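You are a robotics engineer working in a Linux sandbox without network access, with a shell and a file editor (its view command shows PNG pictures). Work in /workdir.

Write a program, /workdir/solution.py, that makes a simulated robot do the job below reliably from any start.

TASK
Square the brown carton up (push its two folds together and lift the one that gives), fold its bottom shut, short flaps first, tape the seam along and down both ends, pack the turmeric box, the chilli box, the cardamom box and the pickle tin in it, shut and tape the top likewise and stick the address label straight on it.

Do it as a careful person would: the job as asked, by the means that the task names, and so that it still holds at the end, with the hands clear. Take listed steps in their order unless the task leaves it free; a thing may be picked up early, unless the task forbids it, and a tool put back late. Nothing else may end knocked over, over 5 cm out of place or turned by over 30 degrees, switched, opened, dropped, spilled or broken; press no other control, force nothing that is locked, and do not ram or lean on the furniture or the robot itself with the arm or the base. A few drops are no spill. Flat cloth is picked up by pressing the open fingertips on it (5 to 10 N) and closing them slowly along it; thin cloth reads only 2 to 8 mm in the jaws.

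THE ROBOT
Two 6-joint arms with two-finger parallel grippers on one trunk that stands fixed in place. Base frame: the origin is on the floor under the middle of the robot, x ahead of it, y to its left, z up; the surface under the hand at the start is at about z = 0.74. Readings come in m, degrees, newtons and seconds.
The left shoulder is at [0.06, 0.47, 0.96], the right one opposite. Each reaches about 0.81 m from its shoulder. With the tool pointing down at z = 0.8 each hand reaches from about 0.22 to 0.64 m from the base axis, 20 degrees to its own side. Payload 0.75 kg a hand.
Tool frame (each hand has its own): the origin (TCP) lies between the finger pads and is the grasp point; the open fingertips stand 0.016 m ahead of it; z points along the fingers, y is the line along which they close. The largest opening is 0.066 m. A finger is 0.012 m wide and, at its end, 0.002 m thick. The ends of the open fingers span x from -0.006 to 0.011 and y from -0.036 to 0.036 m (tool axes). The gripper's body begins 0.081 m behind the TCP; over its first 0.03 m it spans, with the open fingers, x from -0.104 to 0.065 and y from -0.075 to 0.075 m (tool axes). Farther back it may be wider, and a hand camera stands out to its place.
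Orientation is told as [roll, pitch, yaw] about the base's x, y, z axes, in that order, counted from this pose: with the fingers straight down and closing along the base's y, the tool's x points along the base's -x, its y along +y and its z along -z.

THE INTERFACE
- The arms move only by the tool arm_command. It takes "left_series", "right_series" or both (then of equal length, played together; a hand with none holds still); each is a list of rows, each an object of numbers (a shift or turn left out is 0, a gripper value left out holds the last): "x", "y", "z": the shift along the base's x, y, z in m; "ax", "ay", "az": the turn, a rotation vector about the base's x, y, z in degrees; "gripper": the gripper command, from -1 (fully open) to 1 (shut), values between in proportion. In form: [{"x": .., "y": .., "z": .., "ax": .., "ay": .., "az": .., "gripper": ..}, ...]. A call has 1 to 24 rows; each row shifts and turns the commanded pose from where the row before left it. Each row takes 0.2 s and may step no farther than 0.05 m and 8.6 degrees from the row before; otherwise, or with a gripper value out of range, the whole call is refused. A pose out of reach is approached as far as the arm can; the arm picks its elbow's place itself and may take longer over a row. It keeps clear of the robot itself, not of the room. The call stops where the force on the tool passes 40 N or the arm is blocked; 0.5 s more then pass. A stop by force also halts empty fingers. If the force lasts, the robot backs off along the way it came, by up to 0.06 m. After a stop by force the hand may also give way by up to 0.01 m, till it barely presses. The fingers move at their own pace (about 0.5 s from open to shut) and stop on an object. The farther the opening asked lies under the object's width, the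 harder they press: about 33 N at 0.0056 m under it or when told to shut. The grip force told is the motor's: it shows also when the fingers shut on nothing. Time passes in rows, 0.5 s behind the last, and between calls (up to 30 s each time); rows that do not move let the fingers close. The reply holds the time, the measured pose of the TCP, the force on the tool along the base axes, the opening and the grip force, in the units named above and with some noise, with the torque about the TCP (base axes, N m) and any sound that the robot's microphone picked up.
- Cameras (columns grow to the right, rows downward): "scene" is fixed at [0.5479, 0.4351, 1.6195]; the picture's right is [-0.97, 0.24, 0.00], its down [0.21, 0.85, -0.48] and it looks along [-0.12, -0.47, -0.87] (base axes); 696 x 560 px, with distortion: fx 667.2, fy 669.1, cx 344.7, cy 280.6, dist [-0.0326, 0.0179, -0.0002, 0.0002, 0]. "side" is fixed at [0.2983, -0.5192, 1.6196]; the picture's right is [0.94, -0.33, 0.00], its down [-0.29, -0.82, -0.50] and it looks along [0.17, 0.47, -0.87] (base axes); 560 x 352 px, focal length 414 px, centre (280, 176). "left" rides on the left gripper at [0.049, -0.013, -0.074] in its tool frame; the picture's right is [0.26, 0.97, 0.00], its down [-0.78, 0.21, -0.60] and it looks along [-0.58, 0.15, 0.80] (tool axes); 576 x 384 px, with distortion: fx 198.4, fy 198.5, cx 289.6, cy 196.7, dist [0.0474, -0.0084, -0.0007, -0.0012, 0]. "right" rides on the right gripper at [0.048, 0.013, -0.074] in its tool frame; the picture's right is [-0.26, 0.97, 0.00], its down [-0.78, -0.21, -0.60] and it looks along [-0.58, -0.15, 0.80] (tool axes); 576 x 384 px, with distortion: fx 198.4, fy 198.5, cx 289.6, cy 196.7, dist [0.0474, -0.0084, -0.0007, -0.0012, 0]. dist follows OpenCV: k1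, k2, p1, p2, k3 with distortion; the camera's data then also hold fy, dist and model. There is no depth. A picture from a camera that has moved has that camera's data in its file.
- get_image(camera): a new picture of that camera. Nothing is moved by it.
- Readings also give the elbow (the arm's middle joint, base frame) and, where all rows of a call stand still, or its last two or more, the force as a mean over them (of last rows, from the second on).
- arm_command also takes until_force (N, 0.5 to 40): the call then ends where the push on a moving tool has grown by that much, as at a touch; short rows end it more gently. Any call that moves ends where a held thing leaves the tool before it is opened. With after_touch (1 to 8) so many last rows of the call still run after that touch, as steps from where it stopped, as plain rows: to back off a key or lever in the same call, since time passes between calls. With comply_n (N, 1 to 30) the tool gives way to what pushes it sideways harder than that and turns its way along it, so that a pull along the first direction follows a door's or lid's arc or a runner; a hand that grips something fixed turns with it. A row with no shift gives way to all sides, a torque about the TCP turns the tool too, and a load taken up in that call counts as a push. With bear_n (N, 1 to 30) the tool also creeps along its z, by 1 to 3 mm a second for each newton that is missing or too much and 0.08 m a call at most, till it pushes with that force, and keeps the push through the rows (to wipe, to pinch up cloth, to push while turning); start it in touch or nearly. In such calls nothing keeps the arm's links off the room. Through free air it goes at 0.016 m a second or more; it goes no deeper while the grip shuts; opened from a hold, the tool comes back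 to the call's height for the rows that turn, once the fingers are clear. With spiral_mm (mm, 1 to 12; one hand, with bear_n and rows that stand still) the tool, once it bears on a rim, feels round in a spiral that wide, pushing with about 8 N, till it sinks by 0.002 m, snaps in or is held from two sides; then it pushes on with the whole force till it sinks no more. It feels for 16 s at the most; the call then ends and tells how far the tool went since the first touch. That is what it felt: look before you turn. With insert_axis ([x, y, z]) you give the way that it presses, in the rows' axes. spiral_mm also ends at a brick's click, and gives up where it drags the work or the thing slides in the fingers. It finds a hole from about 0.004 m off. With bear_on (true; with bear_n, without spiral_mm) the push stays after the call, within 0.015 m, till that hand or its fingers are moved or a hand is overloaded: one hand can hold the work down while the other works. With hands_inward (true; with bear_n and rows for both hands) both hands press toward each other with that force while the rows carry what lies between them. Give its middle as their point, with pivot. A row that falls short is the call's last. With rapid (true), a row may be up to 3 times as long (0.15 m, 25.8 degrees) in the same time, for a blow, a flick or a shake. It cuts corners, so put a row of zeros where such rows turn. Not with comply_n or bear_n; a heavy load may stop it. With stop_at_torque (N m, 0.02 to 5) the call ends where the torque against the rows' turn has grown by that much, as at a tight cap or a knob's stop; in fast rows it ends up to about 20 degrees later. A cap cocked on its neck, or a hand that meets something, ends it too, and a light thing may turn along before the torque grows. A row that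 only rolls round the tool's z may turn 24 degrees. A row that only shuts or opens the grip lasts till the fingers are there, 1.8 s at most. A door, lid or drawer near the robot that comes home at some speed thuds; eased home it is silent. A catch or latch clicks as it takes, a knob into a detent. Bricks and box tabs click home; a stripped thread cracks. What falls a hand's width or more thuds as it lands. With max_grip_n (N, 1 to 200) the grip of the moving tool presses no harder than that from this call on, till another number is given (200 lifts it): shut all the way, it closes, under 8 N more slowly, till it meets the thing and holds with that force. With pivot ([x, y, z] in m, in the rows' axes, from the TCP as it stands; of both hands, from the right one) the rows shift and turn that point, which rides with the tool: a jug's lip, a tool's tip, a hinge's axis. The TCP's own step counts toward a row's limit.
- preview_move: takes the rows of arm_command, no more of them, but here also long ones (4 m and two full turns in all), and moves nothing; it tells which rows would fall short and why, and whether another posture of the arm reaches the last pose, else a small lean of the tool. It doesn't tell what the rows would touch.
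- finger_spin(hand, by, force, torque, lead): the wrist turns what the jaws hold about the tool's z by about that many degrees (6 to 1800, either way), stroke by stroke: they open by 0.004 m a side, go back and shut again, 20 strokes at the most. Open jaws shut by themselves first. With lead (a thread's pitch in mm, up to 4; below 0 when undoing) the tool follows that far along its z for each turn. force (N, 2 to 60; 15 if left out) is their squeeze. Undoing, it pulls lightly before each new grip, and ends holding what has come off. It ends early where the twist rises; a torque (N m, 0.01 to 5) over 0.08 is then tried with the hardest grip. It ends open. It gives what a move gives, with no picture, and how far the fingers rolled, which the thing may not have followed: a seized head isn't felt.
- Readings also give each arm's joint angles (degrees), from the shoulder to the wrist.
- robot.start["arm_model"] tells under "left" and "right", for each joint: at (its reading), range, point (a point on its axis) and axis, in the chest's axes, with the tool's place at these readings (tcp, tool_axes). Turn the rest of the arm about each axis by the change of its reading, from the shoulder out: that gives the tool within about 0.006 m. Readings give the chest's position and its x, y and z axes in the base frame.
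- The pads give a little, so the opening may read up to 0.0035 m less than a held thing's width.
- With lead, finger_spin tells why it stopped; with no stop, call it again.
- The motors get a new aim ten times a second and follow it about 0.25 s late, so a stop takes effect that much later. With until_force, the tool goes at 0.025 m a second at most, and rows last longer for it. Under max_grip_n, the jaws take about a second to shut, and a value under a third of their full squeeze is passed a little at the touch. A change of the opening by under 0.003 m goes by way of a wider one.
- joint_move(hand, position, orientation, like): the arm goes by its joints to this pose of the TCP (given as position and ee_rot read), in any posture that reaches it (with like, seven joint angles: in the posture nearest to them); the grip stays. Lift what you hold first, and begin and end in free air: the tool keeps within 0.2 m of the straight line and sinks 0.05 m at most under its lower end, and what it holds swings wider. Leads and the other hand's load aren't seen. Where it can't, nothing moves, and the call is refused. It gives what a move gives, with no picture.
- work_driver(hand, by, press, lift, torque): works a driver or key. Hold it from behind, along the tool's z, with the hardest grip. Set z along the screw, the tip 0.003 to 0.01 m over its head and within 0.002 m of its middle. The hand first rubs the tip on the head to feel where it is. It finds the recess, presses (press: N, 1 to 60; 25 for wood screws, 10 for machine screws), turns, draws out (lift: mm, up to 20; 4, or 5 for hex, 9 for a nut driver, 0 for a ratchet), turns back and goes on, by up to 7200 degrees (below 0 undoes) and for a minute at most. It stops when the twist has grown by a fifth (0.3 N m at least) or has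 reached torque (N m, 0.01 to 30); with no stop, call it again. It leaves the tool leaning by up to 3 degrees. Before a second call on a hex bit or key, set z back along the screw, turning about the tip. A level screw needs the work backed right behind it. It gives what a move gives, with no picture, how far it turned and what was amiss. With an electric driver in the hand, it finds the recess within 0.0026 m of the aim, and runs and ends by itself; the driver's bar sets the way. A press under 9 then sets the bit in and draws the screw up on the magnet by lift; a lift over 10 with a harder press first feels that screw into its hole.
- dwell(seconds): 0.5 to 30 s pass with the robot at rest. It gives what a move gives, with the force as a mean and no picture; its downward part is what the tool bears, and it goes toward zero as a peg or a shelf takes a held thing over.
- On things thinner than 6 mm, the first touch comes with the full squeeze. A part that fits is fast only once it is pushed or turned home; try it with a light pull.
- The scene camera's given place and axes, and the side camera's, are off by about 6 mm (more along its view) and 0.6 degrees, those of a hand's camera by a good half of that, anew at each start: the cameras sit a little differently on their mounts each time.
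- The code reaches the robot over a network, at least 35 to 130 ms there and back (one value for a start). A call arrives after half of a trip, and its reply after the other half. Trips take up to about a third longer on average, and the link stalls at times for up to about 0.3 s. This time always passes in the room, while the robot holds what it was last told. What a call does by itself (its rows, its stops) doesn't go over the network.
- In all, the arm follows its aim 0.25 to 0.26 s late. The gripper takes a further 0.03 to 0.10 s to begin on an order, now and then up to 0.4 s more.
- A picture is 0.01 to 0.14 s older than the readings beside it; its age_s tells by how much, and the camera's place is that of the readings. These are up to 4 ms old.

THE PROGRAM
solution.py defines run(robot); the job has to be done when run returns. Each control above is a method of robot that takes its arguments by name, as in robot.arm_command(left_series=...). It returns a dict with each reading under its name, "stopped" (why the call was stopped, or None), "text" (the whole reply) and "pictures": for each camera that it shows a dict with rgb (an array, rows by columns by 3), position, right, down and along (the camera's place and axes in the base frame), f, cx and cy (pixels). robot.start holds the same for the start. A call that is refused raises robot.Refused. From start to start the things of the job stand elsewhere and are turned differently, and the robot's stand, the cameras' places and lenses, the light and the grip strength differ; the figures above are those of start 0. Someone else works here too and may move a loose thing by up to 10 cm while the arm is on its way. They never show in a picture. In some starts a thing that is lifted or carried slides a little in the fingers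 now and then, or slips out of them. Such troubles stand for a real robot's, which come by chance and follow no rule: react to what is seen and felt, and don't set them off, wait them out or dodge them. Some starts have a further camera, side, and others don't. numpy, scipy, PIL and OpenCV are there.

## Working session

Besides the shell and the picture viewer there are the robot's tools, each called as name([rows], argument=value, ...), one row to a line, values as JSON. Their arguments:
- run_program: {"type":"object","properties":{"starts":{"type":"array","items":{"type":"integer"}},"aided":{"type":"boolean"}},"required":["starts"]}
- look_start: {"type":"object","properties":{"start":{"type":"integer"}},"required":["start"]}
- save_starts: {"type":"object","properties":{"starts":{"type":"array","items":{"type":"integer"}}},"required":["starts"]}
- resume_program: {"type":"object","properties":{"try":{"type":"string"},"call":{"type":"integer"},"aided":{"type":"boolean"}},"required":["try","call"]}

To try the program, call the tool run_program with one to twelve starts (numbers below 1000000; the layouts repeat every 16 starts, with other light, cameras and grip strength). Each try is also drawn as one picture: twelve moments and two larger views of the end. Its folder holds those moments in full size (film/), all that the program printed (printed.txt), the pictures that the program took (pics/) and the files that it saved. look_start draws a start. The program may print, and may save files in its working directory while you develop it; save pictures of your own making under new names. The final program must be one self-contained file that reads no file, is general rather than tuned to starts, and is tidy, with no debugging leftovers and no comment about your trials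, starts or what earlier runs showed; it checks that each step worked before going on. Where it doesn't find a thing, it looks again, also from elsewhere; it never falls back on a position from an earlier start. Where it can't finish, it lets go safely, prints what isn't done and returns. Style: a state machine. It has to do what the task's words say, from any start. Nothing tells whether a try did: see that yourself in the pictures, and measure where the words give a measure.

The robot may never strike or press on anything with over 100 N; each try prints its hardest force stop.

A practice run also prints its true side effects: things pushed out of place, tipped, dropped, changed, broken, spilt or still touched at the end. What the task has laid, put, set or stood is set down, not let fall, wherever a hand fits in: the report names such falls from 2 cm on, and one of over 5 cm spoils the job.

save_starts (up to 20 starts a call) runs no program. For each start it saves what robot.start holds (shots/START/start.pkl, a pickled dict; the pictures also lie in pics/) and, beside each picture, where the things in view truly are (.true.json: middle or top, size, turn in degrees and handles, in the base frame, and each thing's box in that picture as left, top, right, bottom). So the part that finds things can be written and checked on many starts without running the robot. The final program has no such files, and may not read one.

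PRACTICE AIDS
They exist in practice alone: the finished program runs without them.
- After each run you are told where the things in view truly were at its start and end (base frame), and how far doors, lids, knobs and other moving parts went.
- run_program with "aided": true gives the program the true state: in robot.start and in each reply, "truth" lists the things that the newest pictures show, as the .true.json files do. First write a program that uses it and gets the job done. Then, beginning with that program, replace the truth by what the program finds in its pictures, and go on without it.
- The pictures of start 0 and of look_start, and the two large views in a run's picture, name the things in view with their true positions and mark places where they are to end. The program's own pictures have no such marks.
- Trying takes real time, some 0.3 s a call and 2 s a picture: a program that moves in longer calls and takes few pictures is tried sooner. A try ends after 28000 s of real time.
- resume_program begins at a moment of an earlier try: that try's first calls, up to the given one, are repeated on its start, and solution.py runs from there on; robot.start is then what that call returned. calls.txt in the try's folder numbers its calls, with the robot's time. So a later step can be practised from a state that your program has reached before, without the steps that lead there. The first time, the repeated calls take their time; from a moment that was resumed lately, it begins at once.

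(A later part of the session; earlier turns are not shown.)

run_program(starts=[1,4,11,15,38,44,45,46,35,41], aided=true)

```text
start 1: the program ran to its end; ended at 1021 s after 691 calls; force stops 0; side effects: none; picture: runs/060_start1/film.png
truly, at the start (base frame, m): brown carton middle [0.46, -0.231, 0.742], turned -92.0 degrees; turmeric box middle [0.382, 0.225, 0.757], turned -31.0 degrees; brown carton inside top [0.415, -0.229, 0.828], turned -92.0 degrees; chilli box middle [0.388, 0.072, 0.757], turned 30.0 degrees; cardamom box middle [0.539, 0.222, 0.755], turned 149.0 degrees; pickle tin middle [0.383, -0.047, 0.761], turned 126.0 degrees; address label middle [0.578, 0.038, 0.815], turned -89.0 degrees; brown carton left bottom flap middle [0.371, -0.192, 0.749], turned to 0.0 degrees (shut 90.0, open 0.0); brown carton front bottom flap middle [0.366, -0.227, 0.742], turned to 0.0 degrees (shut 90.0, open 0.0); brown carton left wall middle [0.461, -0.196, 0.749], turned to 2.0 degrees (shut 90.0, open 0.0); brown carton back bottom flap middle [0.359, -0.397, 0.752], turned to 0.0 degrees (shut 90.0, open 0.0); brown carton back wall middle [0.453, -0.401, 0.752], turned to 178.0 degrees (shut 90.0, open 0.0); brown carton left top flap middle [0.551, -0.199, 0.749], turned to 0.0 degrees (shut 90.0, open 0.0); brown carton front top flap middle [0.554, -0.235, 0.742], turned to 0.0 degrees (shut 90.0, open 0.0); brown carton right bottom flap middle [0.362, -0.432, 0.745], turned to -0.0 degrees (shut 90.0, open 0.0); brown carton right wall middle [0.452, -0.436, 0.745], turned to 2.0 degrees (shut 90.0, open 0.0)
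truly, at the end (base frame, m): brown carton middle [0.511, -0.149, 0.792], turned -64.0 degrees; address label middle [0.395, -0.207, 0.845], turned -155.0 degrees; brown carton right top flap middle [0.467, -0.259, 0.839], turned to 90.5 degrees (shut 90.0, open 0.0); brown carton back top flap middle [0.395, -0.209, 0.843], turned to 90.2 degrees (shut 90.0, open 0.0); brown carton back wall middle [0.356, -0.228, 0.792], turned to 91.1 degrees (shut 90.0, open 0.0); brown carton right wall middle [0.487, -0.298, 0.792], turned to 88.9 degrees (shut 90.0, open 0.0)
truly, parts that move: brown carton left bottom flap turns from 90 (shut) to 0 (open) degrees: 0 at the start, 0 to 94.6 on the way, 89.7 at the end; brown carton front bottom flap turns from 90 (shut) to 0 (open) degrees: 0 at the start, -0.1 to 90.3 on the way, 90 at the end; brown carton left wall turns from 90 (shut) to 0 (open) degrees: 2 at the start, 2 to 135 on the way, 88.9 at the end; brown carton back bottom flap turns from 90 (shut) to 0 (open) degrees: 0 at the start, 0 to 90.3 on the way, 90 at the end; brown carton back wall turns from 90 (shut) to 0 (open) degrees: 178 at the start, 45 to 178 on the way, 91.1 at the end; brown carton left top flap turns from 90 (shut) to 0 (open) degrees: 0 at the start, 0 to 94.3 on the way, 89.9 at the end; brown carton front top flap turns from 90 (shut) to 0 (open) degrees: 0 at the start, -1.9 to 90.3 on the way, 90.2 at the end; brown carton right bottom flap turns from 90 (shut) to 0 (open) degrees: -0 at the start, -0 to 172 on the way, 89.7 at the end
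Trouble in find_things: the cardamom box was not found.
The job is done.

start 4: the program ran to its end; ended at 1038 s after 664 calls; force stops 0; side effects: none; picture: runs/060_start4/film.png
truly, at the start (base frame, m): turmeric box middle [0.446, 0.02, 0.757], turned -6.0 degrees; brown carton inside top [0.47, -0.183, 0.828], turned -94.0 degrees; chilli box middle [0.438, 0.157, 0.757], turned 25.0 degrees; cardamom box middle [0.547, 0.028, 0.755], turned -98.0 degrees; pickle tin middle [0.507, 0.291, 0.761], turned -64.0 degrees; address label middle [0.657, 0.147, 0.815], turned -63.0 degrees; brown carton front bottom flap middle [0.421, -0.18, 0.742], turned to 0.0 degrees (shut 90.0, open 0.0); brown carton left bottom flap middle [0.427, -0.145, 0.749], turned to 0.0 degrees (shut 90.0, open 0.0); brown carton back bottom flap middle [0.41, -0.35, 0.752], turned to 0.0 degrees (shut 90.0, open 0.0); brown carton right bottom flap middle [0.412, -0.385, 0.745], turned to -0.0 degrees (shut 90.0, open 0.0); brown carton left wall middle [0.516, -0.151, 0.749], turned to 2.0 degrees (shut 90.0, open 0.0); brown carton back wall middle [0.503, -0.356, 0.752], turned to 178.0 degrees (shut 90.0, open 0.0); brown carton right wall middle [0.501, -0.391, 0.745], turned to 2.0 degrees (shut 90.0, open 0.0); brown carton front top flap middle [0.608, -0.192, 0.742], turned to 0.0 degrees (shut 90.0, open 0.0); brown carton left top flap middle [0.606, -0.157, 0.749], turned to 0.0 degrees (shut 90.0, open 0.0); brown carton back top flap middle [0.597, -0.361, 0.752], turned to 0.0 degrees (shut 90.0, open 0.0)
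truly, at the end (base frame, m): brown carton middle [0.512, -0.149, 0.792], turned -64.0 degrees; address label middle [0.394, -0.204, 0.845], turned -156.0 degrees; brown carton right top flap middle [0.469, -0.259, 0.838], turned to 91.6 degrees (shut 90.0, open 0.0); brown carton back top flap middle [0.397, -0.209, 0.843], turned to 90.2 degrees (shut 90.0, open 0.0); brown carton back wall middle [0.358, -0.228, 0.792], turned to 91.1 degrees (shut 90.0, open 0.0); brown carton right wall middle [0.489, -0.298, 0.792], turned to 88.9 degrees (shut 90.0, open 0.0)
truly, parts that move: brown carton front bottom flap turns from 90 (shut) to 0 (open) degrees: 0 at the start, -0.4 to 90.3 on the way, 90 at the end; brown carton left bottom flap turns from 90 (shut) to 0 (open) degrees: 0 at the start, 0 to 94.6 on the way, 89.7 at the end; brown carton back bottom flap turns from 90 (shut) to 0 (open) degrees: 0 at the start, -1.2 to 90.3 on the way, 90 at the end; brown carton right bottom flap turns from 90 (shut) to 0 (open) degrees: -0 at the start, -0 to 172 on the way, 89.7 at the end; brown carton left wall turns from 90 (shut) to 0 (open) degrees: 2 at the start, 2 to 135 on the way, 88.9 at the end; brown carton back wall turns from 90 (shut) to 0 (open) degrees: 178 at the start, 45 to 178 on the way, 91.1 at the end; brown carton right wall turns from 90 (shut) to 0 (open) degrees: 2 at the start, 2 to 135 on the way, 88.9 at the end; brown carton front top flap turns from 90 (shut) to 0 (open) degrees: 0 at the start, -1.5 to 90.3 on the way, 90.2 at the end
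The job is done.

start 11: the program ran to its end; ended at 1046 s after 648 calls; force stops 0; side effects: none; picture: runs/060_start11/film.png
truly, at the start (base frame, m): brown carton middle [0.446, -0.085, 0.742], turned -90.0 degrees; turmeric box middle [0.285, 0.101, 0.757], turned -86.0 degrees; brown carton inside top [0.401, -0.085, 0.828], turned -90.0 degrees; chilli box middle [0.465, 0.156, 0.757], turned -125.0 degrees; cardamom box middle [0.471, 0.298, 0.755], turned 8.0 degrees; pickle tin middle [0.367, 0.317, 0.761], turned -64.0 degrees; address label middle [0.566, 0.165, 0.815], turned -90.0 degrees; brown carton left bottom flap middle [0.356, -0.05, 0.749], turned to 0.0 degrees (shut 90.0, open 0.0); brown carton front bottom flap middle [0.352, -0.085, 0.742], turned to 0.0 degrees (shut 90.0, open 0.0); brown carton left wall middle [0.446, -0.05, 0.749], turned to 2.0 degrees (shut 90.0, open 0.0); brown carton back bottom flap middle [0.352, -0.255, 0.752], turned to 0.0 degrees (shut 90.0, open 0.0); brown carton left top flap middle [0.536, -0.05, 0.749], turned to 0.0 degrees (shut 90.0, open 0.0); brown carton front top flap middle [0.54, -0.085, 0.742], turned to 0.0 degrees (shut 90.0, open 0.0); brown carton back wall middle [0.446, -0.255, 0.752], turned to 178.0 degrees (shut 90.0, open 0.0); brown carton right bottom flap middle [0.356, -0.29, 0.745], turned to -0.0 degrees (shut 90.0, open 0.0); brown carton right wall middle [0.446, -0.29, 0.745], turned to 2.0 degrees (shut 90.0, open 0.0)
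truly, at the end (base frame, m): brown carton middle [0.517, -0.15, 0.792], turned -65.0 degrees; address label middle [0.406, -0.213, 0.845], turned -153.0 degrees; brown carton right top flap middle [0.472, -0.261, 0.838], turned to 91.4 degrees (shut 90.0, open 0.0); brown carton back top flap middle [0.401, -0.21, 0.843], turned to 90.3 degrees (shut 90.0, open 0.0); red tape gun middle [0.452, -0.506, 0.769], turned 8.0 degrees; brown carton back wall middle [0.362, -0.229, 0.792], turned to 91.6 degrees (shut 90.0, open 0.0); brown carton right wall middle [0.492, -0.3, 0.792], turned to 88.4 degrees (shut 90.0, open 0.0)
truly, parts that move: brown carton left bottom flap turns from 90 (shut) to 0 (open) degrees: 0 at the start, 0 to 95 on the way, 89.7 at the end; brown carton front bottom flap turns from 90 (shut) to 0 (open) degrees: 0 at the start, -0.3 to 90.3 on the way, 90 at the end; brown carton left wall turns from 90 (shut) to 0 (open) degrees: 2 at the start, 2 to 135 on the way, 88.4 at the end; brown carton back bottom flap turns from 90 (shut) to 0 (open) degrees: 0 at the start, 0 to 90.3 on the way, 90 at the end; brown carton left top flap turns from 90 (shut) to 0 (open) degrees: 0 at the start, 0 to 94.8 on the way, 90 at the end; brown carton front top flap turns from 90 (shut) to 0 (open) degrees: 0 at the start, -0.7 to 90.3 on the way, 90.2 at the end; brown carton back wall turns from 90 (shut) to 0 (open) degrees: 178 at the start, 45 to 178 on the way, 91.6 at the end; brown carton right bottom flap turns from 90 (shut) to 0 (open) degrees: -0 at the start, -0 to 172 on the way, 89.7 at the end
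Trouble in pack: the right arm was stopped on its way.
The job is done.

start 15: the program ran to its end; ended at 826 s after 562 calls; force stops 0; side effects: pa carton front top is still touched; picture: runs/060_start15/film.png
truly, at the start (base frame, m): brown carton middle [0.403, -0.124, 0.742], turned -78.0 degrees; turmeric box middle [0.382, 0.075, 0.757], turned 25.0 degrees; brown carton inside top [0.359, -0.133, 0.828], turned -78.0 degrees; chilli box middle [0.39, 0.241, 0.757], turned -168.0 degrees; cardamom box middle [0.561, 0.114, 0.755], turned 73.0 degrees; pickle tin middle [0.496, 0.277, 0.761], turned -88.0 degrees; address label middle [0.593, 0.254, 0.815], turned -94.0 degrees; brown carton left bottom flap middle [0.308, -0.108, 0.749], turned to 0.0 degrees (shut 90.0, open 0.0); brown carton left wall middle [0.396, -0.09, 0.749], turned to 2.0 degrees (shut 90.0, open 0.0); brown carton front bottom flap middle [0.311, -0.143, 0.742], turned to 0.0 degrees (shut 90.0, open 0.0); brown carton left top flap middle [0.484, -0.072, 0.749], turned to 0.0 degrees (shut 90.0, open 0.0); brown carton front top flap middle [0.495, -0.106, 0.742], turned to 0.0 degrees (shut 90.0, open 0.0); brown carton back bottom flap middle [0.345, -0.31, 0.752], turned to 0.0 degrees (shut 90.0, open 0.0); brown carton back wall middle [0.437, -0.291, 0.752], turned to 178.0 degrees (shut 90.0, open 0.0); brown carton back top flap middle [0.529, -0.272, 0.752], turned to 0.0 degrees (shut 90.0, open 0.0)
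truly, at the end (base frame, m): brown carton middle [0.53, -0.128, 0.792], turned -53.0 degrees; turmeric box middle [0.458, -0.099, 0.764], turned 126.0 degrees; pickle tin middle [0.43, -0.22, 0.766], turned -18.0 degrees; address label middle [0.593, 0.254, 0.815], turned -94.0 degrees; brown carton right top flap middle [0.508, -0.245, 0.838], turned to 91.4 degrees (shut 90.0, open 0.0); brown carton back top flap middle [0.421, -0.214, 0.869], turned to 53.3 degrees (shut 90.0, open 0.0); brown carton right wall middle [0.534, -0.279, 0.792], turned to 88.5 degrees (shut 90.0, open 0.0); brown carton front top flap middle [0.502, -0.149, 0.868], turned to 54.8 degrees (shut 90.0, open 0.0); brown carton right bottom flap middle [0.508, -0.245, 0.745], turned to 89.7 degrees (shut 90.0, open 0.0); brown carton back wall middle [0.393, -0.235, 0.792], turned to 91.5 degrees (shut 90.0, open 0.0); brown carton left top flap middle [0.416, -0.118, 0.84], turned to 88.6 degrees (shut 90.0, open 0.0); brown carton left wall middle [0.389, -0.084, 0.792], turned to 88.5 degrees (shut 90.0, open 0.0); carton leaflet middle [0.802, -0.106, 0.873], turned -107.0 degrees; red tape gun middle [0.46, -0.594, 0.767], turned 97.0 degrees
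truly, parts that move: brown carton left bottom flap turns from 90 (shut) to 0 (open) degrees: 0 at the start, 0 to 94.6 on the way, 89.7 at the end; brown carton left wall turns from 90 (shut) to 0 (open) degrees: 2 at the start, 2 to 135 on the way, 88.5 at the end; brown carton front bottom flap turns from 90 (shut) to 0 (open) degrees: 0 at the start, 0 to 90.3 on the way, 90 at the end; brown carton left top flap turns from 90 (shut) to 0 (open) degrees: 0 at the start, 0 to 94.7 on the way, 88.6 at the end; brown carton front top flap turns from 90 (shut) to 0 (open) degrees: 0 at the start, -0.3 to 90.3 on the way, 54.8 at the end; brown carton back bottom flap turns from 90 (shut) to 0 (open) degrees: 0 at the start, 0 to 90.3 on the way, 90.1 at the end; brown carton back wall turns from 90 (shut) to 0 (open) degrees: 178 at the start, 45 to 178 on the way, 91.5 at the end; brown carton back top flap turns from 90 (shut) to 0 (open) degrees: 0 at the start, -0.4 to 90.3 on the way, 53.3 at the end
Trouble in tape: the right arm was stopped on its way.
Trouble in pack: the pickle tin is not in sight.
Trouble in tape: the gun is not in sight.
Trouble in shut: the carton does not stay in place.
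halted

start 38: the program ran to its end; ended at 967 s after 649 calls; force stops 0; side effects: none; picture: runs/060_start38/film.png
truly, at the start (base frame, m): brown carton middle [0.46, -0.081, 0.742], turned -83.0 degrees; turmeric box middle [0.381, 0.138, 0.757], turned 131.0 degrees; brown carton inside top [0.415, -0.086, 0.828], turned -83.0 degrees; chilli box middle [0.406, 0.3, 0.757], turned 102.0 degrees; cardamom box middle [0.531, 0.131, 0.755], turned 35.0 degrees; pickle tin middle [0.507, 0.305, 0.761], turned -106.0 degrees; address label middle [0.602, 0.286, 0.815], turned -79.0 degrees; brown carton left bottom flap middle [0.366, -0.057, 0.749], turned to 0.0 degrees (shut 90.0, open 0.0); brown carton front bottom flap middle [0.367, -0.093, 0.742], turned to 0.0 degrees (shut 90.0, open 0.0); brown carton left wall middle [0.455, -0.046, 0.749], turned to 2.0 degrees (shut 90.0, open 0.0); label feeder middle [0.628, 0.291, 0.777], turned -79.0 degrees; brown carton back bottom flap middle [0.389, -0.261, 0.752], turned to 0.0 degrees (shut 90.0, open 0.0); brown carton left top flap middle [0.544, -0.034, 0.749], turned to 0.0 degrees (shut 90.0, open 0.0); brown carton right bottom flap middle [0.397, -0.296, 0.745], turned to -0.0 degrees (shut 90.0, open 0.0); brown carton back wall middle [0.482, -0.249, 0.752], turned to 178.0 degrees (shut 90.0, open 0.0); brown carton front top flap middle [0.553, -0.068, 0.742], turned to 0.0 degrees (shut 90.0, open 0.0)
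truly, at the end (base frame, m): brown carton middle [0.515, -0.159, 0.792], turned -66.0 degrees; address label middle [0.398, -0.217, 0.845], turned -157.0 degrees; brown carton right top flap middle [0.467, -0.268, 0.837], turned to 93.3 degrees (shut 90.0, open 0.0); brown carton back top flap middle [0.397, -0.216, 0.843], turned to 90.2 degrees (shut 90.0, open 0.0); brown carton right wall middle [0.485, -0.308, 0.792], turned to 88.2 degrees (shut 90.0, open 0.0); brown carton back wall middle [0.358, -0.233, 0.792], turned to 91.8 degrees (shut 90.0, open 0.0); red tape gun middle [0.475, -0.485, 0.769], turned 6.0 degrees
truly, parts that move: brown carton left bottom flap turns from 90 (shut) to 0 (open) degrees: 0 at the start, 0 to 94.8 on the way, 89.7 at the end; brown carton front bottom flap turns from 90 (shut) to 0 (open) degrees: 0 at the start, 0 to 90.3 on the way, 90 at the end; brown carton left wall turns from 90 (shut) to 0 (open) degrees: 2 at the start, 2 to 135 on the way, 88.2 at the end; brown carton back bottom flap turns from 90 (shut) to 0 (open) degrees: 0 at the start, -0.4 to 90.3 on the way, 90 at the end; brown carton left top flap turns from 90 (shut) to 0 (open) degrees: 0 at the start, 0 to 94.6 on the way, 89.9 at the end; brown carton right bottom flap turns from 90 (shut) to 0 (open) degrees: -0 at the start, -0 to 172 on the way, 89.7 at the end; brown carton back wall turns from 90 (shut) to 0 (open) degrees: 178 at the start, 45 to 178 on the way, 91.8 at the end; brown carton front top flap turns from 90 (shut) to 0 (open) degrees: 0 at the start, -0.8 to 90.3 on the way, 90.2 at the end
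The job is done.

start 44: the program ran to its end; ended at 1023 s after 655 calls; force stops 0; side effects: none; picture: runs/060_start44/film.png
truly, at the start (base frame, m): brown carton middle [0.446, -0.235, 0.742], turned -90.0 degrees; turmeric box middle [0.336, -0.058, 0.757], turned -23.0 degrees; brown carton inside top [0.401, -0.235, 0.828], turned -90.0 degrees; chilli box middle [0.376, 0.054, 0.757], turned -87.0 degrees; cardamom box middle [0.472, -0.069, 0.755], turned 82.0 degrees; pickle tin middle [0.397, 0.166, 0.761], turned 62.0 degrees; address label middle [0.566, 0.015, 0.815], turned -90.0 degrees; brown carton back bottom flap middle [0.352, -0.405, 0.752], turned to 0.0 degrees (shut 90.0, open 0.0); brown carton front bottom flap middle [0.352, -0.235, 0.742], turned to 0.0 degrees (shut 90.0, open 0.0); brown carton left bottom flap middle [0.356, -0.2, 0.749], turned to 0.0 degrees (shut 90.0, open 0.0); brown carton back wall middle [0.446, -0.405, 0.752], turned to 178.0 degrees (shut 90.0, open 0.0); brown carton left wall middle [0.446, -0.2, 0.749], turned to 2.0 degrees (shut 90.0, open 0.0); brown carton back top flap middle [0.54, -0.405, 0.752], turned to 0.0 degrees (shut 90.0, open 0.0); brown carton front top flap middle [0.54, -0.235, 0.742], turned to 0.0 degrees (shut 90.0, open 0.0); brown carton left top flap middle [0.536, -0.2, 0.749], turned to 0.0 degrees (shut 90.0, open 0.0); label feeder middle [0.592, 0.015, 0.777], turned -90.0 degrees
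truly, at the end (base frame, m): brown carton middle [0.518, -0.142, 0.792], turned -65.0 degrees; address label middle [0.404, -0.202, 0.845], turned -158.0 degrees; brown carton right top flap middle [0.474, -0.253, 0.838], turned to 91.2 degrees (shut 90.0, open 0.0); brown carton back top flap middle [0.403, -0.203, 0.843], turned to 90.1 degrees (shut 90.0, open 0.0)
truly, parts that move: brown carton back bottom flap turns from 90 (shut) to 0 (open) degrees: 0 at the start, 0 to 90.3 on the way, 90.1 at the end; brown carton front bottom flap turns from 90 (shut) to 0 (open) degrees: 0 at the start, -0.5 to 90.3 on the way, 90 at the end; brown carton left bottom flap turns from 90 (shut) to 0 (open) degrees: 0 at the start, 0 to 94.3 on the way, 89.7 at the end; brown carton back wall turns from 90 (shut) to 0 (open) degrees: 178 at the start, 45 to 178 on the way, 92.1 at the end; brown carton left wall turns from 90 (shut) to 0 (open) degrees: 2 at the start, 2 to 135 on the way, 87.9 at the end; brown carton back top flap turns from 90 (shut) to 0 (open) degrees: 0 at the start, -1.2 to 90.3 on the way, 90.1 at the end; brown carton front top flap turns from 90 (shut) to 0 (open) degrees: 0 at the start, 0 to 90.3 on the way, 90.2 at the end; brown carton left top flap turns from 90 (shut) to 0 (open) degrees: 0 at the start, 0 to 94.3 on the way, 89.9 at the end
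The job is done.

start 45: the program ran to its end; ended at 1182 s after 763 calls; force stops 0; side effects: none; picture: runs/060_start45/film.png
truly, at the start (base frame, m): brown carton middle [0.462, -0.131, 0.742], turned -91.0 degrees; turmeric box middle [0.346, 0.12, 0.757], turned 4.0 degrees; brown carton inside top [0.418, -0.131, 0.828], turned -91.0 degrees; chilli box middle [0.375, 0.249, 0.757], turned 23.0 degrees; cardamom box middle [0.474, 0.049, 0.755], turned -159.0 degrees; pickle tin middle [0.548, 0.3, 0.761], turned 117.0 degrees; address label middle [0.582, 0.139, 0.815], turned -82.0 degrees; brown carton left bottom flap middle [0.373, -0.095, 0.749], turned to 0.0 degrees (shut 90.0, open 0.0); brown carton front bottom flap middle [0.368, -0.13, 0.742], turned to 0.0 degrees (shut 90.0, open 0.0); brown carton left wall middle [0.463, -0.096, 0.749], turned to 2.0 degrees (shut 90.0, open 0.0); brown carton back bottom flap middle [0.366, -0.3, 0.752], turned to 0.0 degrees (shut 90.0, open 0.0); label feeder middle [0.607, 0.143, 0.777], turned -82.0 degrees; brown carton back wall middle [0.46, -0.301, 0.752], turned to 178.0 degrees (shut 90.0, open 0.0); brown carton right bottom flap middle [0.369, -0.335, 0.745], turned to -0.0 degrees (shut 90.0, open 0.0); brown carton left top flap middle [0.553, -0.097, 0.749], turned to 0.0 degrees (shut 90.0, open 0.0); brown carton front top flap middle [0.556, -0.132, 0.742], turned to 0.0 degrees (shut 90.0, open 0.0)
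truly, at the end (base frame, m): brown carton middle [0.508, -0.138, 0.792], turned -63.0 degrees; address label middle [0.395, -0.2, 0.845], turned -153.0 degrees; brown carton right top flap middle [0.466, -0.251, 0.839], turned to 90.5 degrees (shut 90.0, open 0.0); brown carton back top flap middle [0.394, -0.203, 0.843], turned to 90.2 degrees (shut 90.0, open 0.0); brown carton back wall middle [0.356, -0.222, 0.792], turned to 92.3 degrees (shut 90.0, open 0.0); brown carton right wall middle [0.487, -0.289, 0.792], turned to 87.7 degrees (shut 90.0, open 0.0)
truly, parts that move: brown carton left bottom flap turns from 90 (shut) to 0 (open) degrees: 0 at the start, 0 to 94.6 on the way, 89.7 at the end; brown carton front bottom flap turns from 90 (shut) to 0 (open) degrees: 0 at the start, -0.1 to 90.3 on the way, 90 at the end; brown carton left wall turns from 90 (shut) to 0 (open) degrees: 2 at the start, 2 to 135 on the way, 87.7 at the end; brown carton back bottom flap turns from 90 (shut) to 0 (open) degrees: 0 at the start, -1.5 to 90.3 on the way, 90 at the end; brown carton back wall turns from 90 (shut) to 0 (open) degrees: 178 at the start, 45 to 178 on the way, 92.3 at the end; brown carton right bottom flap turns from 90 (shut) to 0 (open) degrees: -0 at the start, -0 to 172 on the way, 89.7 at the end; brown carton left top flap turns from 90 (shut) to 0 (open) degrees: 0 at the start, 0 to 94.7 on the way, 89.9 at the end; brown carton front top flap turns from 90 (shut) to 0 (open) degrees: 0 at the start, -0.2 to 90.3 on the way, 90.2 at the end
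No tape on the left end.
No tape on the left end.
The job is done.

start 46: the program ran to its end; ended at 968 s after 624 calls; force stops 0; side effects: none; picture: runs/060_start46/film.png
truly, at the start (base frame, m): brown carton middle [0.449, -0.202, 0.742], turned -75.0 degrees; turmeric box middle [0.373, 0.026, 0.757], turned 98.0 degrees; brown carton inside top [0.406, -0.213, 0.828], turned -75.0 degrees; chilli box middle [0.344, 0.161, 0.757], turned -138.0 degrees; cardamom box middle [0.48, 0.088, 0.755], turned -81.0 degrees; pickle tin middle [0.521, 0.216, 0.761], turned -166.0 degrees; address label middle [0.621, 0.057, 0.815], turned -119.0 degrees; brown carton left bottom flap middle [0.353, -0.191, 0.749], turned to 0.0 degrees (shut 90.0, open 0.0); brown carton left wall middle [0.44, -0.168, 0.749], turned to 2.0 degrees (shut 90.0, open 0.0); brown carton front bottom flap middle [0.359, -0.226, 0.742], turned to 0.0 degrees (shut 90.0, open 0.0); brown carton left top flap middle [0.527, -0.144, 0.749], turned to 0.0 degrees (shut 90.0, open 0.0); brown carton front top flap middle [0.54, -0.177, 0.742], turned to 0.0 degrees (shut 90.0, open 0.0); brown carton back bottom flap middle [0.403, -0.39, 0.752], turned to 0.0 degrees (shut 90.0, open 0.0); brown carton back wall middle [0.494, -0.366, 0.752], turned to 178.0 degrees (shut 90.0, open 0.0); brown carton right bottom flap middle [0.416, -0.423, 0.745], turned to -0.0 degrees (shut 90.0, open 0.0); brown carton right wall middle [0.503, -0.4, 0.745], turned to 2.0 degrees (shut 90.0, open 0.0)
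truly, at the end (base frame, m): brown carton middle [0.51, -0.146, 0.792], turned -64.0 degrees; address label middle [0.398, -0.201, 0.845], turned -152.0 degrees; brown carton right top flap middle [0.467, -0.257, 0.837], turned to 93.5 degrees (shut 90.0, open 0.0); brown carton back top flap middle [0.395, -0.206, 0.843], turned to 90.1 degrees (shut 90.0, open 0.0); brown carton back wall middle [0.356, -0.225, 0.792], turned to 91.3 degrees (shut 90.0, open 0.0); brown carton right wall middle [0.486, -0.295, 0.792], turned to 88.7 degrees (shut 90.0, open 0.0)
truly, parts that move: brown carton left bottom flap turns from 90 (shut) to 0 (open) degrees: 0 at the start, 0 to 94.4 on the way, 89.7 at the end; brown carton left wall turns from 90 (shut) to 0 (open) degrees: 2 at the start, 2 to 135 on the way, 88.7 at the end; brown carton front bottom flap turns from 90 (shut) to 0 (open) degrees: 0 at the start, -0.3 to 90.3 on the way, 90 at the end; brown carton left top flap turns from 90 (shut) to 0 (open) degrees: 0 at the start, 0 to 94.6 on the way, 89.9 at the end; brown carton front top flap turns from 90 (shut) to 0 (open) degrees: 0 at the start, -1.4 to 90.3 on the way, 90.2 at the end; brown carton back bottom flap turns from 90 (shut) to 0 (open) degrees: 0 at the start, -1 to 90.3 on the way, 90.1 at the end; brown carton back wall turns from 90 (shut) to 0 (open) degrees: 178 at the start, 45 to 178 on the way, 91.3 at the end; brown carton right bottom flap turns from 90 (shut) to 0 (open) degrees: -0 at the start, -0 to 172 on the way, 89.7 at the end
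The job is done.

start 35: the program ran to its end; ended at 900 s after 571 calls; force stops 1, the hardest at 41 N; side effects: pa carton left top is still touched; picture: runs/060_start35/film.png
truly, at the start (base frame, m): brown carton middle [0.509, -0.007, 0.742], turned -90.0 degrees; turmeric box middle [0.318, 0.113, 0.757], turned -31.0 degrees; brown carton inside top [0.464, -0.007, 0.828], turned -90.0 degrees; chilli box middle [0.377, 0.314, 0.757], turned -90.0 degrees; cardamom box middle [0.412, 0.184, 0.755], turned -91.0 degrees; pickle tin middle [0.616, 0.351, 0.761], turned -14.0 degrees; address label middle [0.539, 0.225, 0.815], turned -91.0 degrees; label feeder middle [0.565, 0.225, 0.777], turned -91.0 degrees; brown carton left bottom flap middle [0.419, 0.028, 0.749], turned to 0.0 degrees (shut 90.0, open 0.0); brown carton front bottom flap middle [0.415, -0.007, 0.742], turned to 0.0 degrees (shut 90.0, open 0.0); brown carton back bottom flap middle [0.417, -0.177, 0.752], turned to 0.0 degrees (shut 90.0, open 0.0); brown carton right bottom flap middle [0.421, -0.212, 0.745], turned to -0.0 degrees (shut 90.0, open 0.0); brown carton left wall middle [0.509, 0.028, 0.749], turned to 2.0 degrees (shut 90.0, open 0.0); brown carton back wall middle [0.511, -0.177, 0.752], turned to 178.0 degrees (shut 90.0, open 0.0); brown carton right wall middle [0.511, -0.212, 0.745], turned to 2.0 degrees (shut 90.0, open 0.0)
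truly, at the end (base frame, m): brown carton middle [0.514, -0.148, 0.792], turned -65.0 degrees; turmeric box middle [0.483, -0.183, 0.763], turned -66.0 degrees; chilli box middle [0.449, -0.098, 0.764], turned -65.0 degrees; pickle tin middle [0.616, 0.351, 0.761], turned -14.0 degrees; address label middle [0.539, 0.225, 0.815], turned -91.0 degrees; brown carton left top flap middle [0.405, -0.115, 0.836], turned to 94.6 degrees (shut 90.0, open 0.0); brown carton left wall middle [0.385, -0.077, 0.792], turned to 87.7 degrees (shut 90.0, open 0.0); brown carton left bottom flap middle [0.405, -0.115, 0.745], turned to 89.7 degrees (shut 90.0, open 0.0); brown carton front top flap middle [0.514, -0.148, 0.886], turned to 0.0 degrees (shut 90.0, open 0.0); brown carton right top flap middle [0.469, -0.261, 0.852], turned to 73.3 degrees (shut 90.0, open 0.0); brown carton right wall middle [0.488, -0.298, 0.792], turned to 87.7 degrees (shut 90.0, open 0.0); brown carton back top flap middle [0.359, -0.227, 0.886], turned to 0.2 degrees (shut 90.0, open 0.0); brown carton back wall middle [0.359, -0.227, 0.792], turned to 92.3 degrees (shut 90.0, open 0.0); brown carton right bottom flap middle [0.468, -0.259, 0.745], turned to 89.7 degrees (shut 90.0, open 0.0); red tape gun middle [0.497, -0.467, 0.769], turned 21.0 degrees; label feeder middle [0.565, 0.225, 0.777], turned -91.0 degrees
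truly, parts that move: brown carton left bottom flap turns from 90 (shut) to 0 (open) degrees: 0 at the start, 0 to 94.6 on the way, 89.7 at the end; brown carton front bottom flap turns from 90 (shut) to 0 (open) degrees: 0 at the start, 0 to 90.3 on the way, 90 at the end; brown carton back bottom flap turns from 90 (shut) to 0 (open) degrees: 0 at the start, -0.2 to 90.3 on the way, 90 at the end; brown carton right bottom flap turns from 90 (shut) to 0 (open) degrees: -0 at the start, -0 to 172 on the way, 89.7 at the end; brown carton left wall turns from 90 (shut) to 0 (open) degrees: 2 at the start, 2 to 135 on the way, 87.7 at the end; brown carton back wall turns from 90 (shut) to 0 (open) degrees: 178 at the start, 45 to 178 on the way, 92.3 at the end; brown carton right wall turns from 90 (shut) to 0 (open) degrees: 2 at the start, 2 to 135 on the way, 87.7 at the end; brown carton right top flap turns from 90 (shut) to 0 (open) degrees: -0 at the start, -0 to 131.6 on the way, 73.3 at the end
Trouble in pack: a move was stopped.
Trouble in pack: a move was stopped.
Trouble in pack: a move was stopped.
Trouble in shut: the right short flap is not creased.
halted

start 41: the program ran to its end; ended at 1082 s after 713 calls; force stops 0; side effects: none; picture: runs/060_start41/film.png
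truly, at the start (base frame, m): brown carton middle [0.477, -0.238, 0.742], turned -88.0 degrees; turmeric box middle [0.329, 0.003, 0.757], turned -82.0 degrees; brown carton inside top [0.433, -0.24, 0.828], turned -88.0 degrees; chilli box middle [0.366, 0.199, 0.757], turned -50.0 degrees; cardamom box middle [0.461, -0.011, 0.755], turned -56.0 degrees; pickle tin middle [0.49, 0.088, 0.761], turned -40.0 degrees; address label middle [0.581, -0.006, 0.815], turned -93.0 degrees; brown carton left bottom flap middle [0.386, -0.206, 0.749], turned to 0.0 degrees (shut 90.0, open 0.0); brown carton front bottom flap middle [0.384, -0.242, 0.742], turned to 0.0 degrees (shut 90.0, open 0.0); brown carton left wall middle [0.476, -0.203, 0.749], turned to 2.0 degrees (shut 90.0, open 0.0); brown carton back bottom flap middle [0.389, -0.411, 0.752], turned to 0.0 degrees (shut 90.0, open 0.0); brown carton left top flap middle [0.566, -0.2, 0.749], turned to 0.0 degrees (shut 90.0, open 0.0); brown carton front top flap middle [0.571, -0.235, 0.742], turned to 0.0 degrees (shut 90.0, open 0.0); brown carton back wall middle [0.483, -0.408, 0.752], turned to 178.0 degrees (shut 90.0, open 0.0); brown carton right bottom flap middle [0.395, -0.446, 0.745], turned to -0.0 degrees (shut 90.0, open 0.0); brown carton right wall middle [0.484, -0.443, 0.745], turned to 2.0 degrees (shut 90.0, open 0.0)
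truly, at the end (base frame, m): brown carton middle [0.52, -0.186, 0.792], turned -65.0 degrees; address label middle [0.411, -0.244, 0.845], turned -154.0 degrees; brown carton back top flap middle [0.403, -0.245, 0.843], turned to 90.1 degrees (shut 90.0, open 0.0); brown carton right top flap middle [0.475, -0.296, 0.839], turned to 90.8 degrees (shut 90.0, open 0.0); brown carton back wall middle [0.364, -0.263, 0.792], turned to 91.5 degrees (shut 90.0, open 0.0); brown carton right wall middle [0.494, -0.335, 0.792], turned to 88.5 degrees (shut 90.0, open 0.0); brown carton front top flap middle [0.481, -0.204, 0.843], turned to 90.2 degrees (shut 90.0, open 0.0)
truly, parts that move: brown carton left bottom flap turns from 90 (shut) to 0 (open) degrees: 0 at the start, 0 to 94.2 on the way, 89.7 at the end; brown carton front bottom flap turns from 90 (shut) to 0 (open) degrees: 0 at the start, -0.5 to 90.3 on the way, 90 at the end; brown carton left wall turns from 90 (shut) to 0 (open) degrees: 2 at the start, 2 to 135 on the way, 88.5 at the end; brown carton back bottom flap turns from 90 (shut) to 0 (open) degrees: 0 at the start, -0.5 to 90.3 on the way, 90.1 at the end; brown carton left top flap turns from 90 (shut) to 0 (open) degrees: 0 at the start, 0 to 94.6 on the way, 89.9 at the end; brown carton front top flap turns from 90 (shut) to 0 (open) degrees: 0 at the start, 0 to 90.3 on the way, 90.2 at the end; brown carton back wall turns from 90 (shut) to 0 (open) degrees: 178 at the start, 45 to 178 on the way, 91.5 at the end; brown carton right bottom flap turns from 90 (shut) to 0 (open) degrees: -0 at the start, -0 to 172 on the way, 89.7 at the end
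No tape on the seam.
The job is done.
```

```bash
cd /workdir; wc -l src/*.py; for s in 15 35 11; do echo "== $s"; grep -n "XX\|!!" runs/060_start$s/log.txt | cut -c1-220; done
```

```text
   143 src/10_geometry.py
   408 src/20_arms.py
   267 src/30_things.py
   306 src/40_sight.py
   136 src/50_bench.py
   652 src/60_job.py
   195 src/70_states.py
  2107 total
== 15
108:  !! arm_command 196 316.1 stopped in row 2 (right hand): the held thing left the tool; the commanded pose is now the measured one | 
109:  XX Trouble('the right arm was stopped on its way') ['tape:1995', 'put_gun_back:1719', 'swing:498']
201:  XX Trouble('the pickle tin is not in sight') ['pack:2029', 'hand_over:1372', 'relocate:1338', 'lift_good:1289', 'see:1222']
281:  XX Trouble('the gun is not in sight') ['tape:1987', 'take_gun:1703', 'reach_one:1251', 'reach:1243', 'see:1222']
295:  XX Trouble('the carton does not stay in place') ['shut:1976', 'fold_long_flaps:1639', 'crease_long_flap:1625', 'reach_one:1251', 'reach:1248']
== 35
170:  !! arm_command 292 474.6 stopped in row 5 (left hand): the force on the tool passed its limit at 41 N (the readings are from after the stop); the commanded pose is now the mea | 
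172:  XX Trouble('a move was stopped') ['pack:2029', 'hand_over:1372', 'relocate:1338', 'lift_good:1294', 'move_one:430', 'move:426']
208:  !! arm_command 369 599.0 stopped in row 4 (left hand): the held thing left the tool; the commanded pose is now the measured one | 
210:  XX Trouble('a move was stopped') ['pack:2029', 'hand_over:1372', 'relocate:1338', 'lift_good:1301', 'move_one:430', 'move:426']
232:  !! arm_command 421 686.9 stopped in row 4 (right hand): the held thing left the tool; the commanded pose is now the measured one | 
234:  XX Trouble('a move was stopped') ['pack:2027', 'lift_good:1301', 'move_one:430', 'move:426']
316:  XX Trouble('the right short flap is not creased') ['shut:1975', 'fold_short_flaps:1615']
== 11
151:  !! arm_command 270 453.5 stopped in row 9 (right hand): the held thing left the tool; the commanded pose is now the measured one | 
152:  XX Trouble('the right arm was stopped on its way') ['pack:2028', 'put_inside:1383', 'reach_one:1251', 'reach:1242', 'approach:542', 'swing:498']
```

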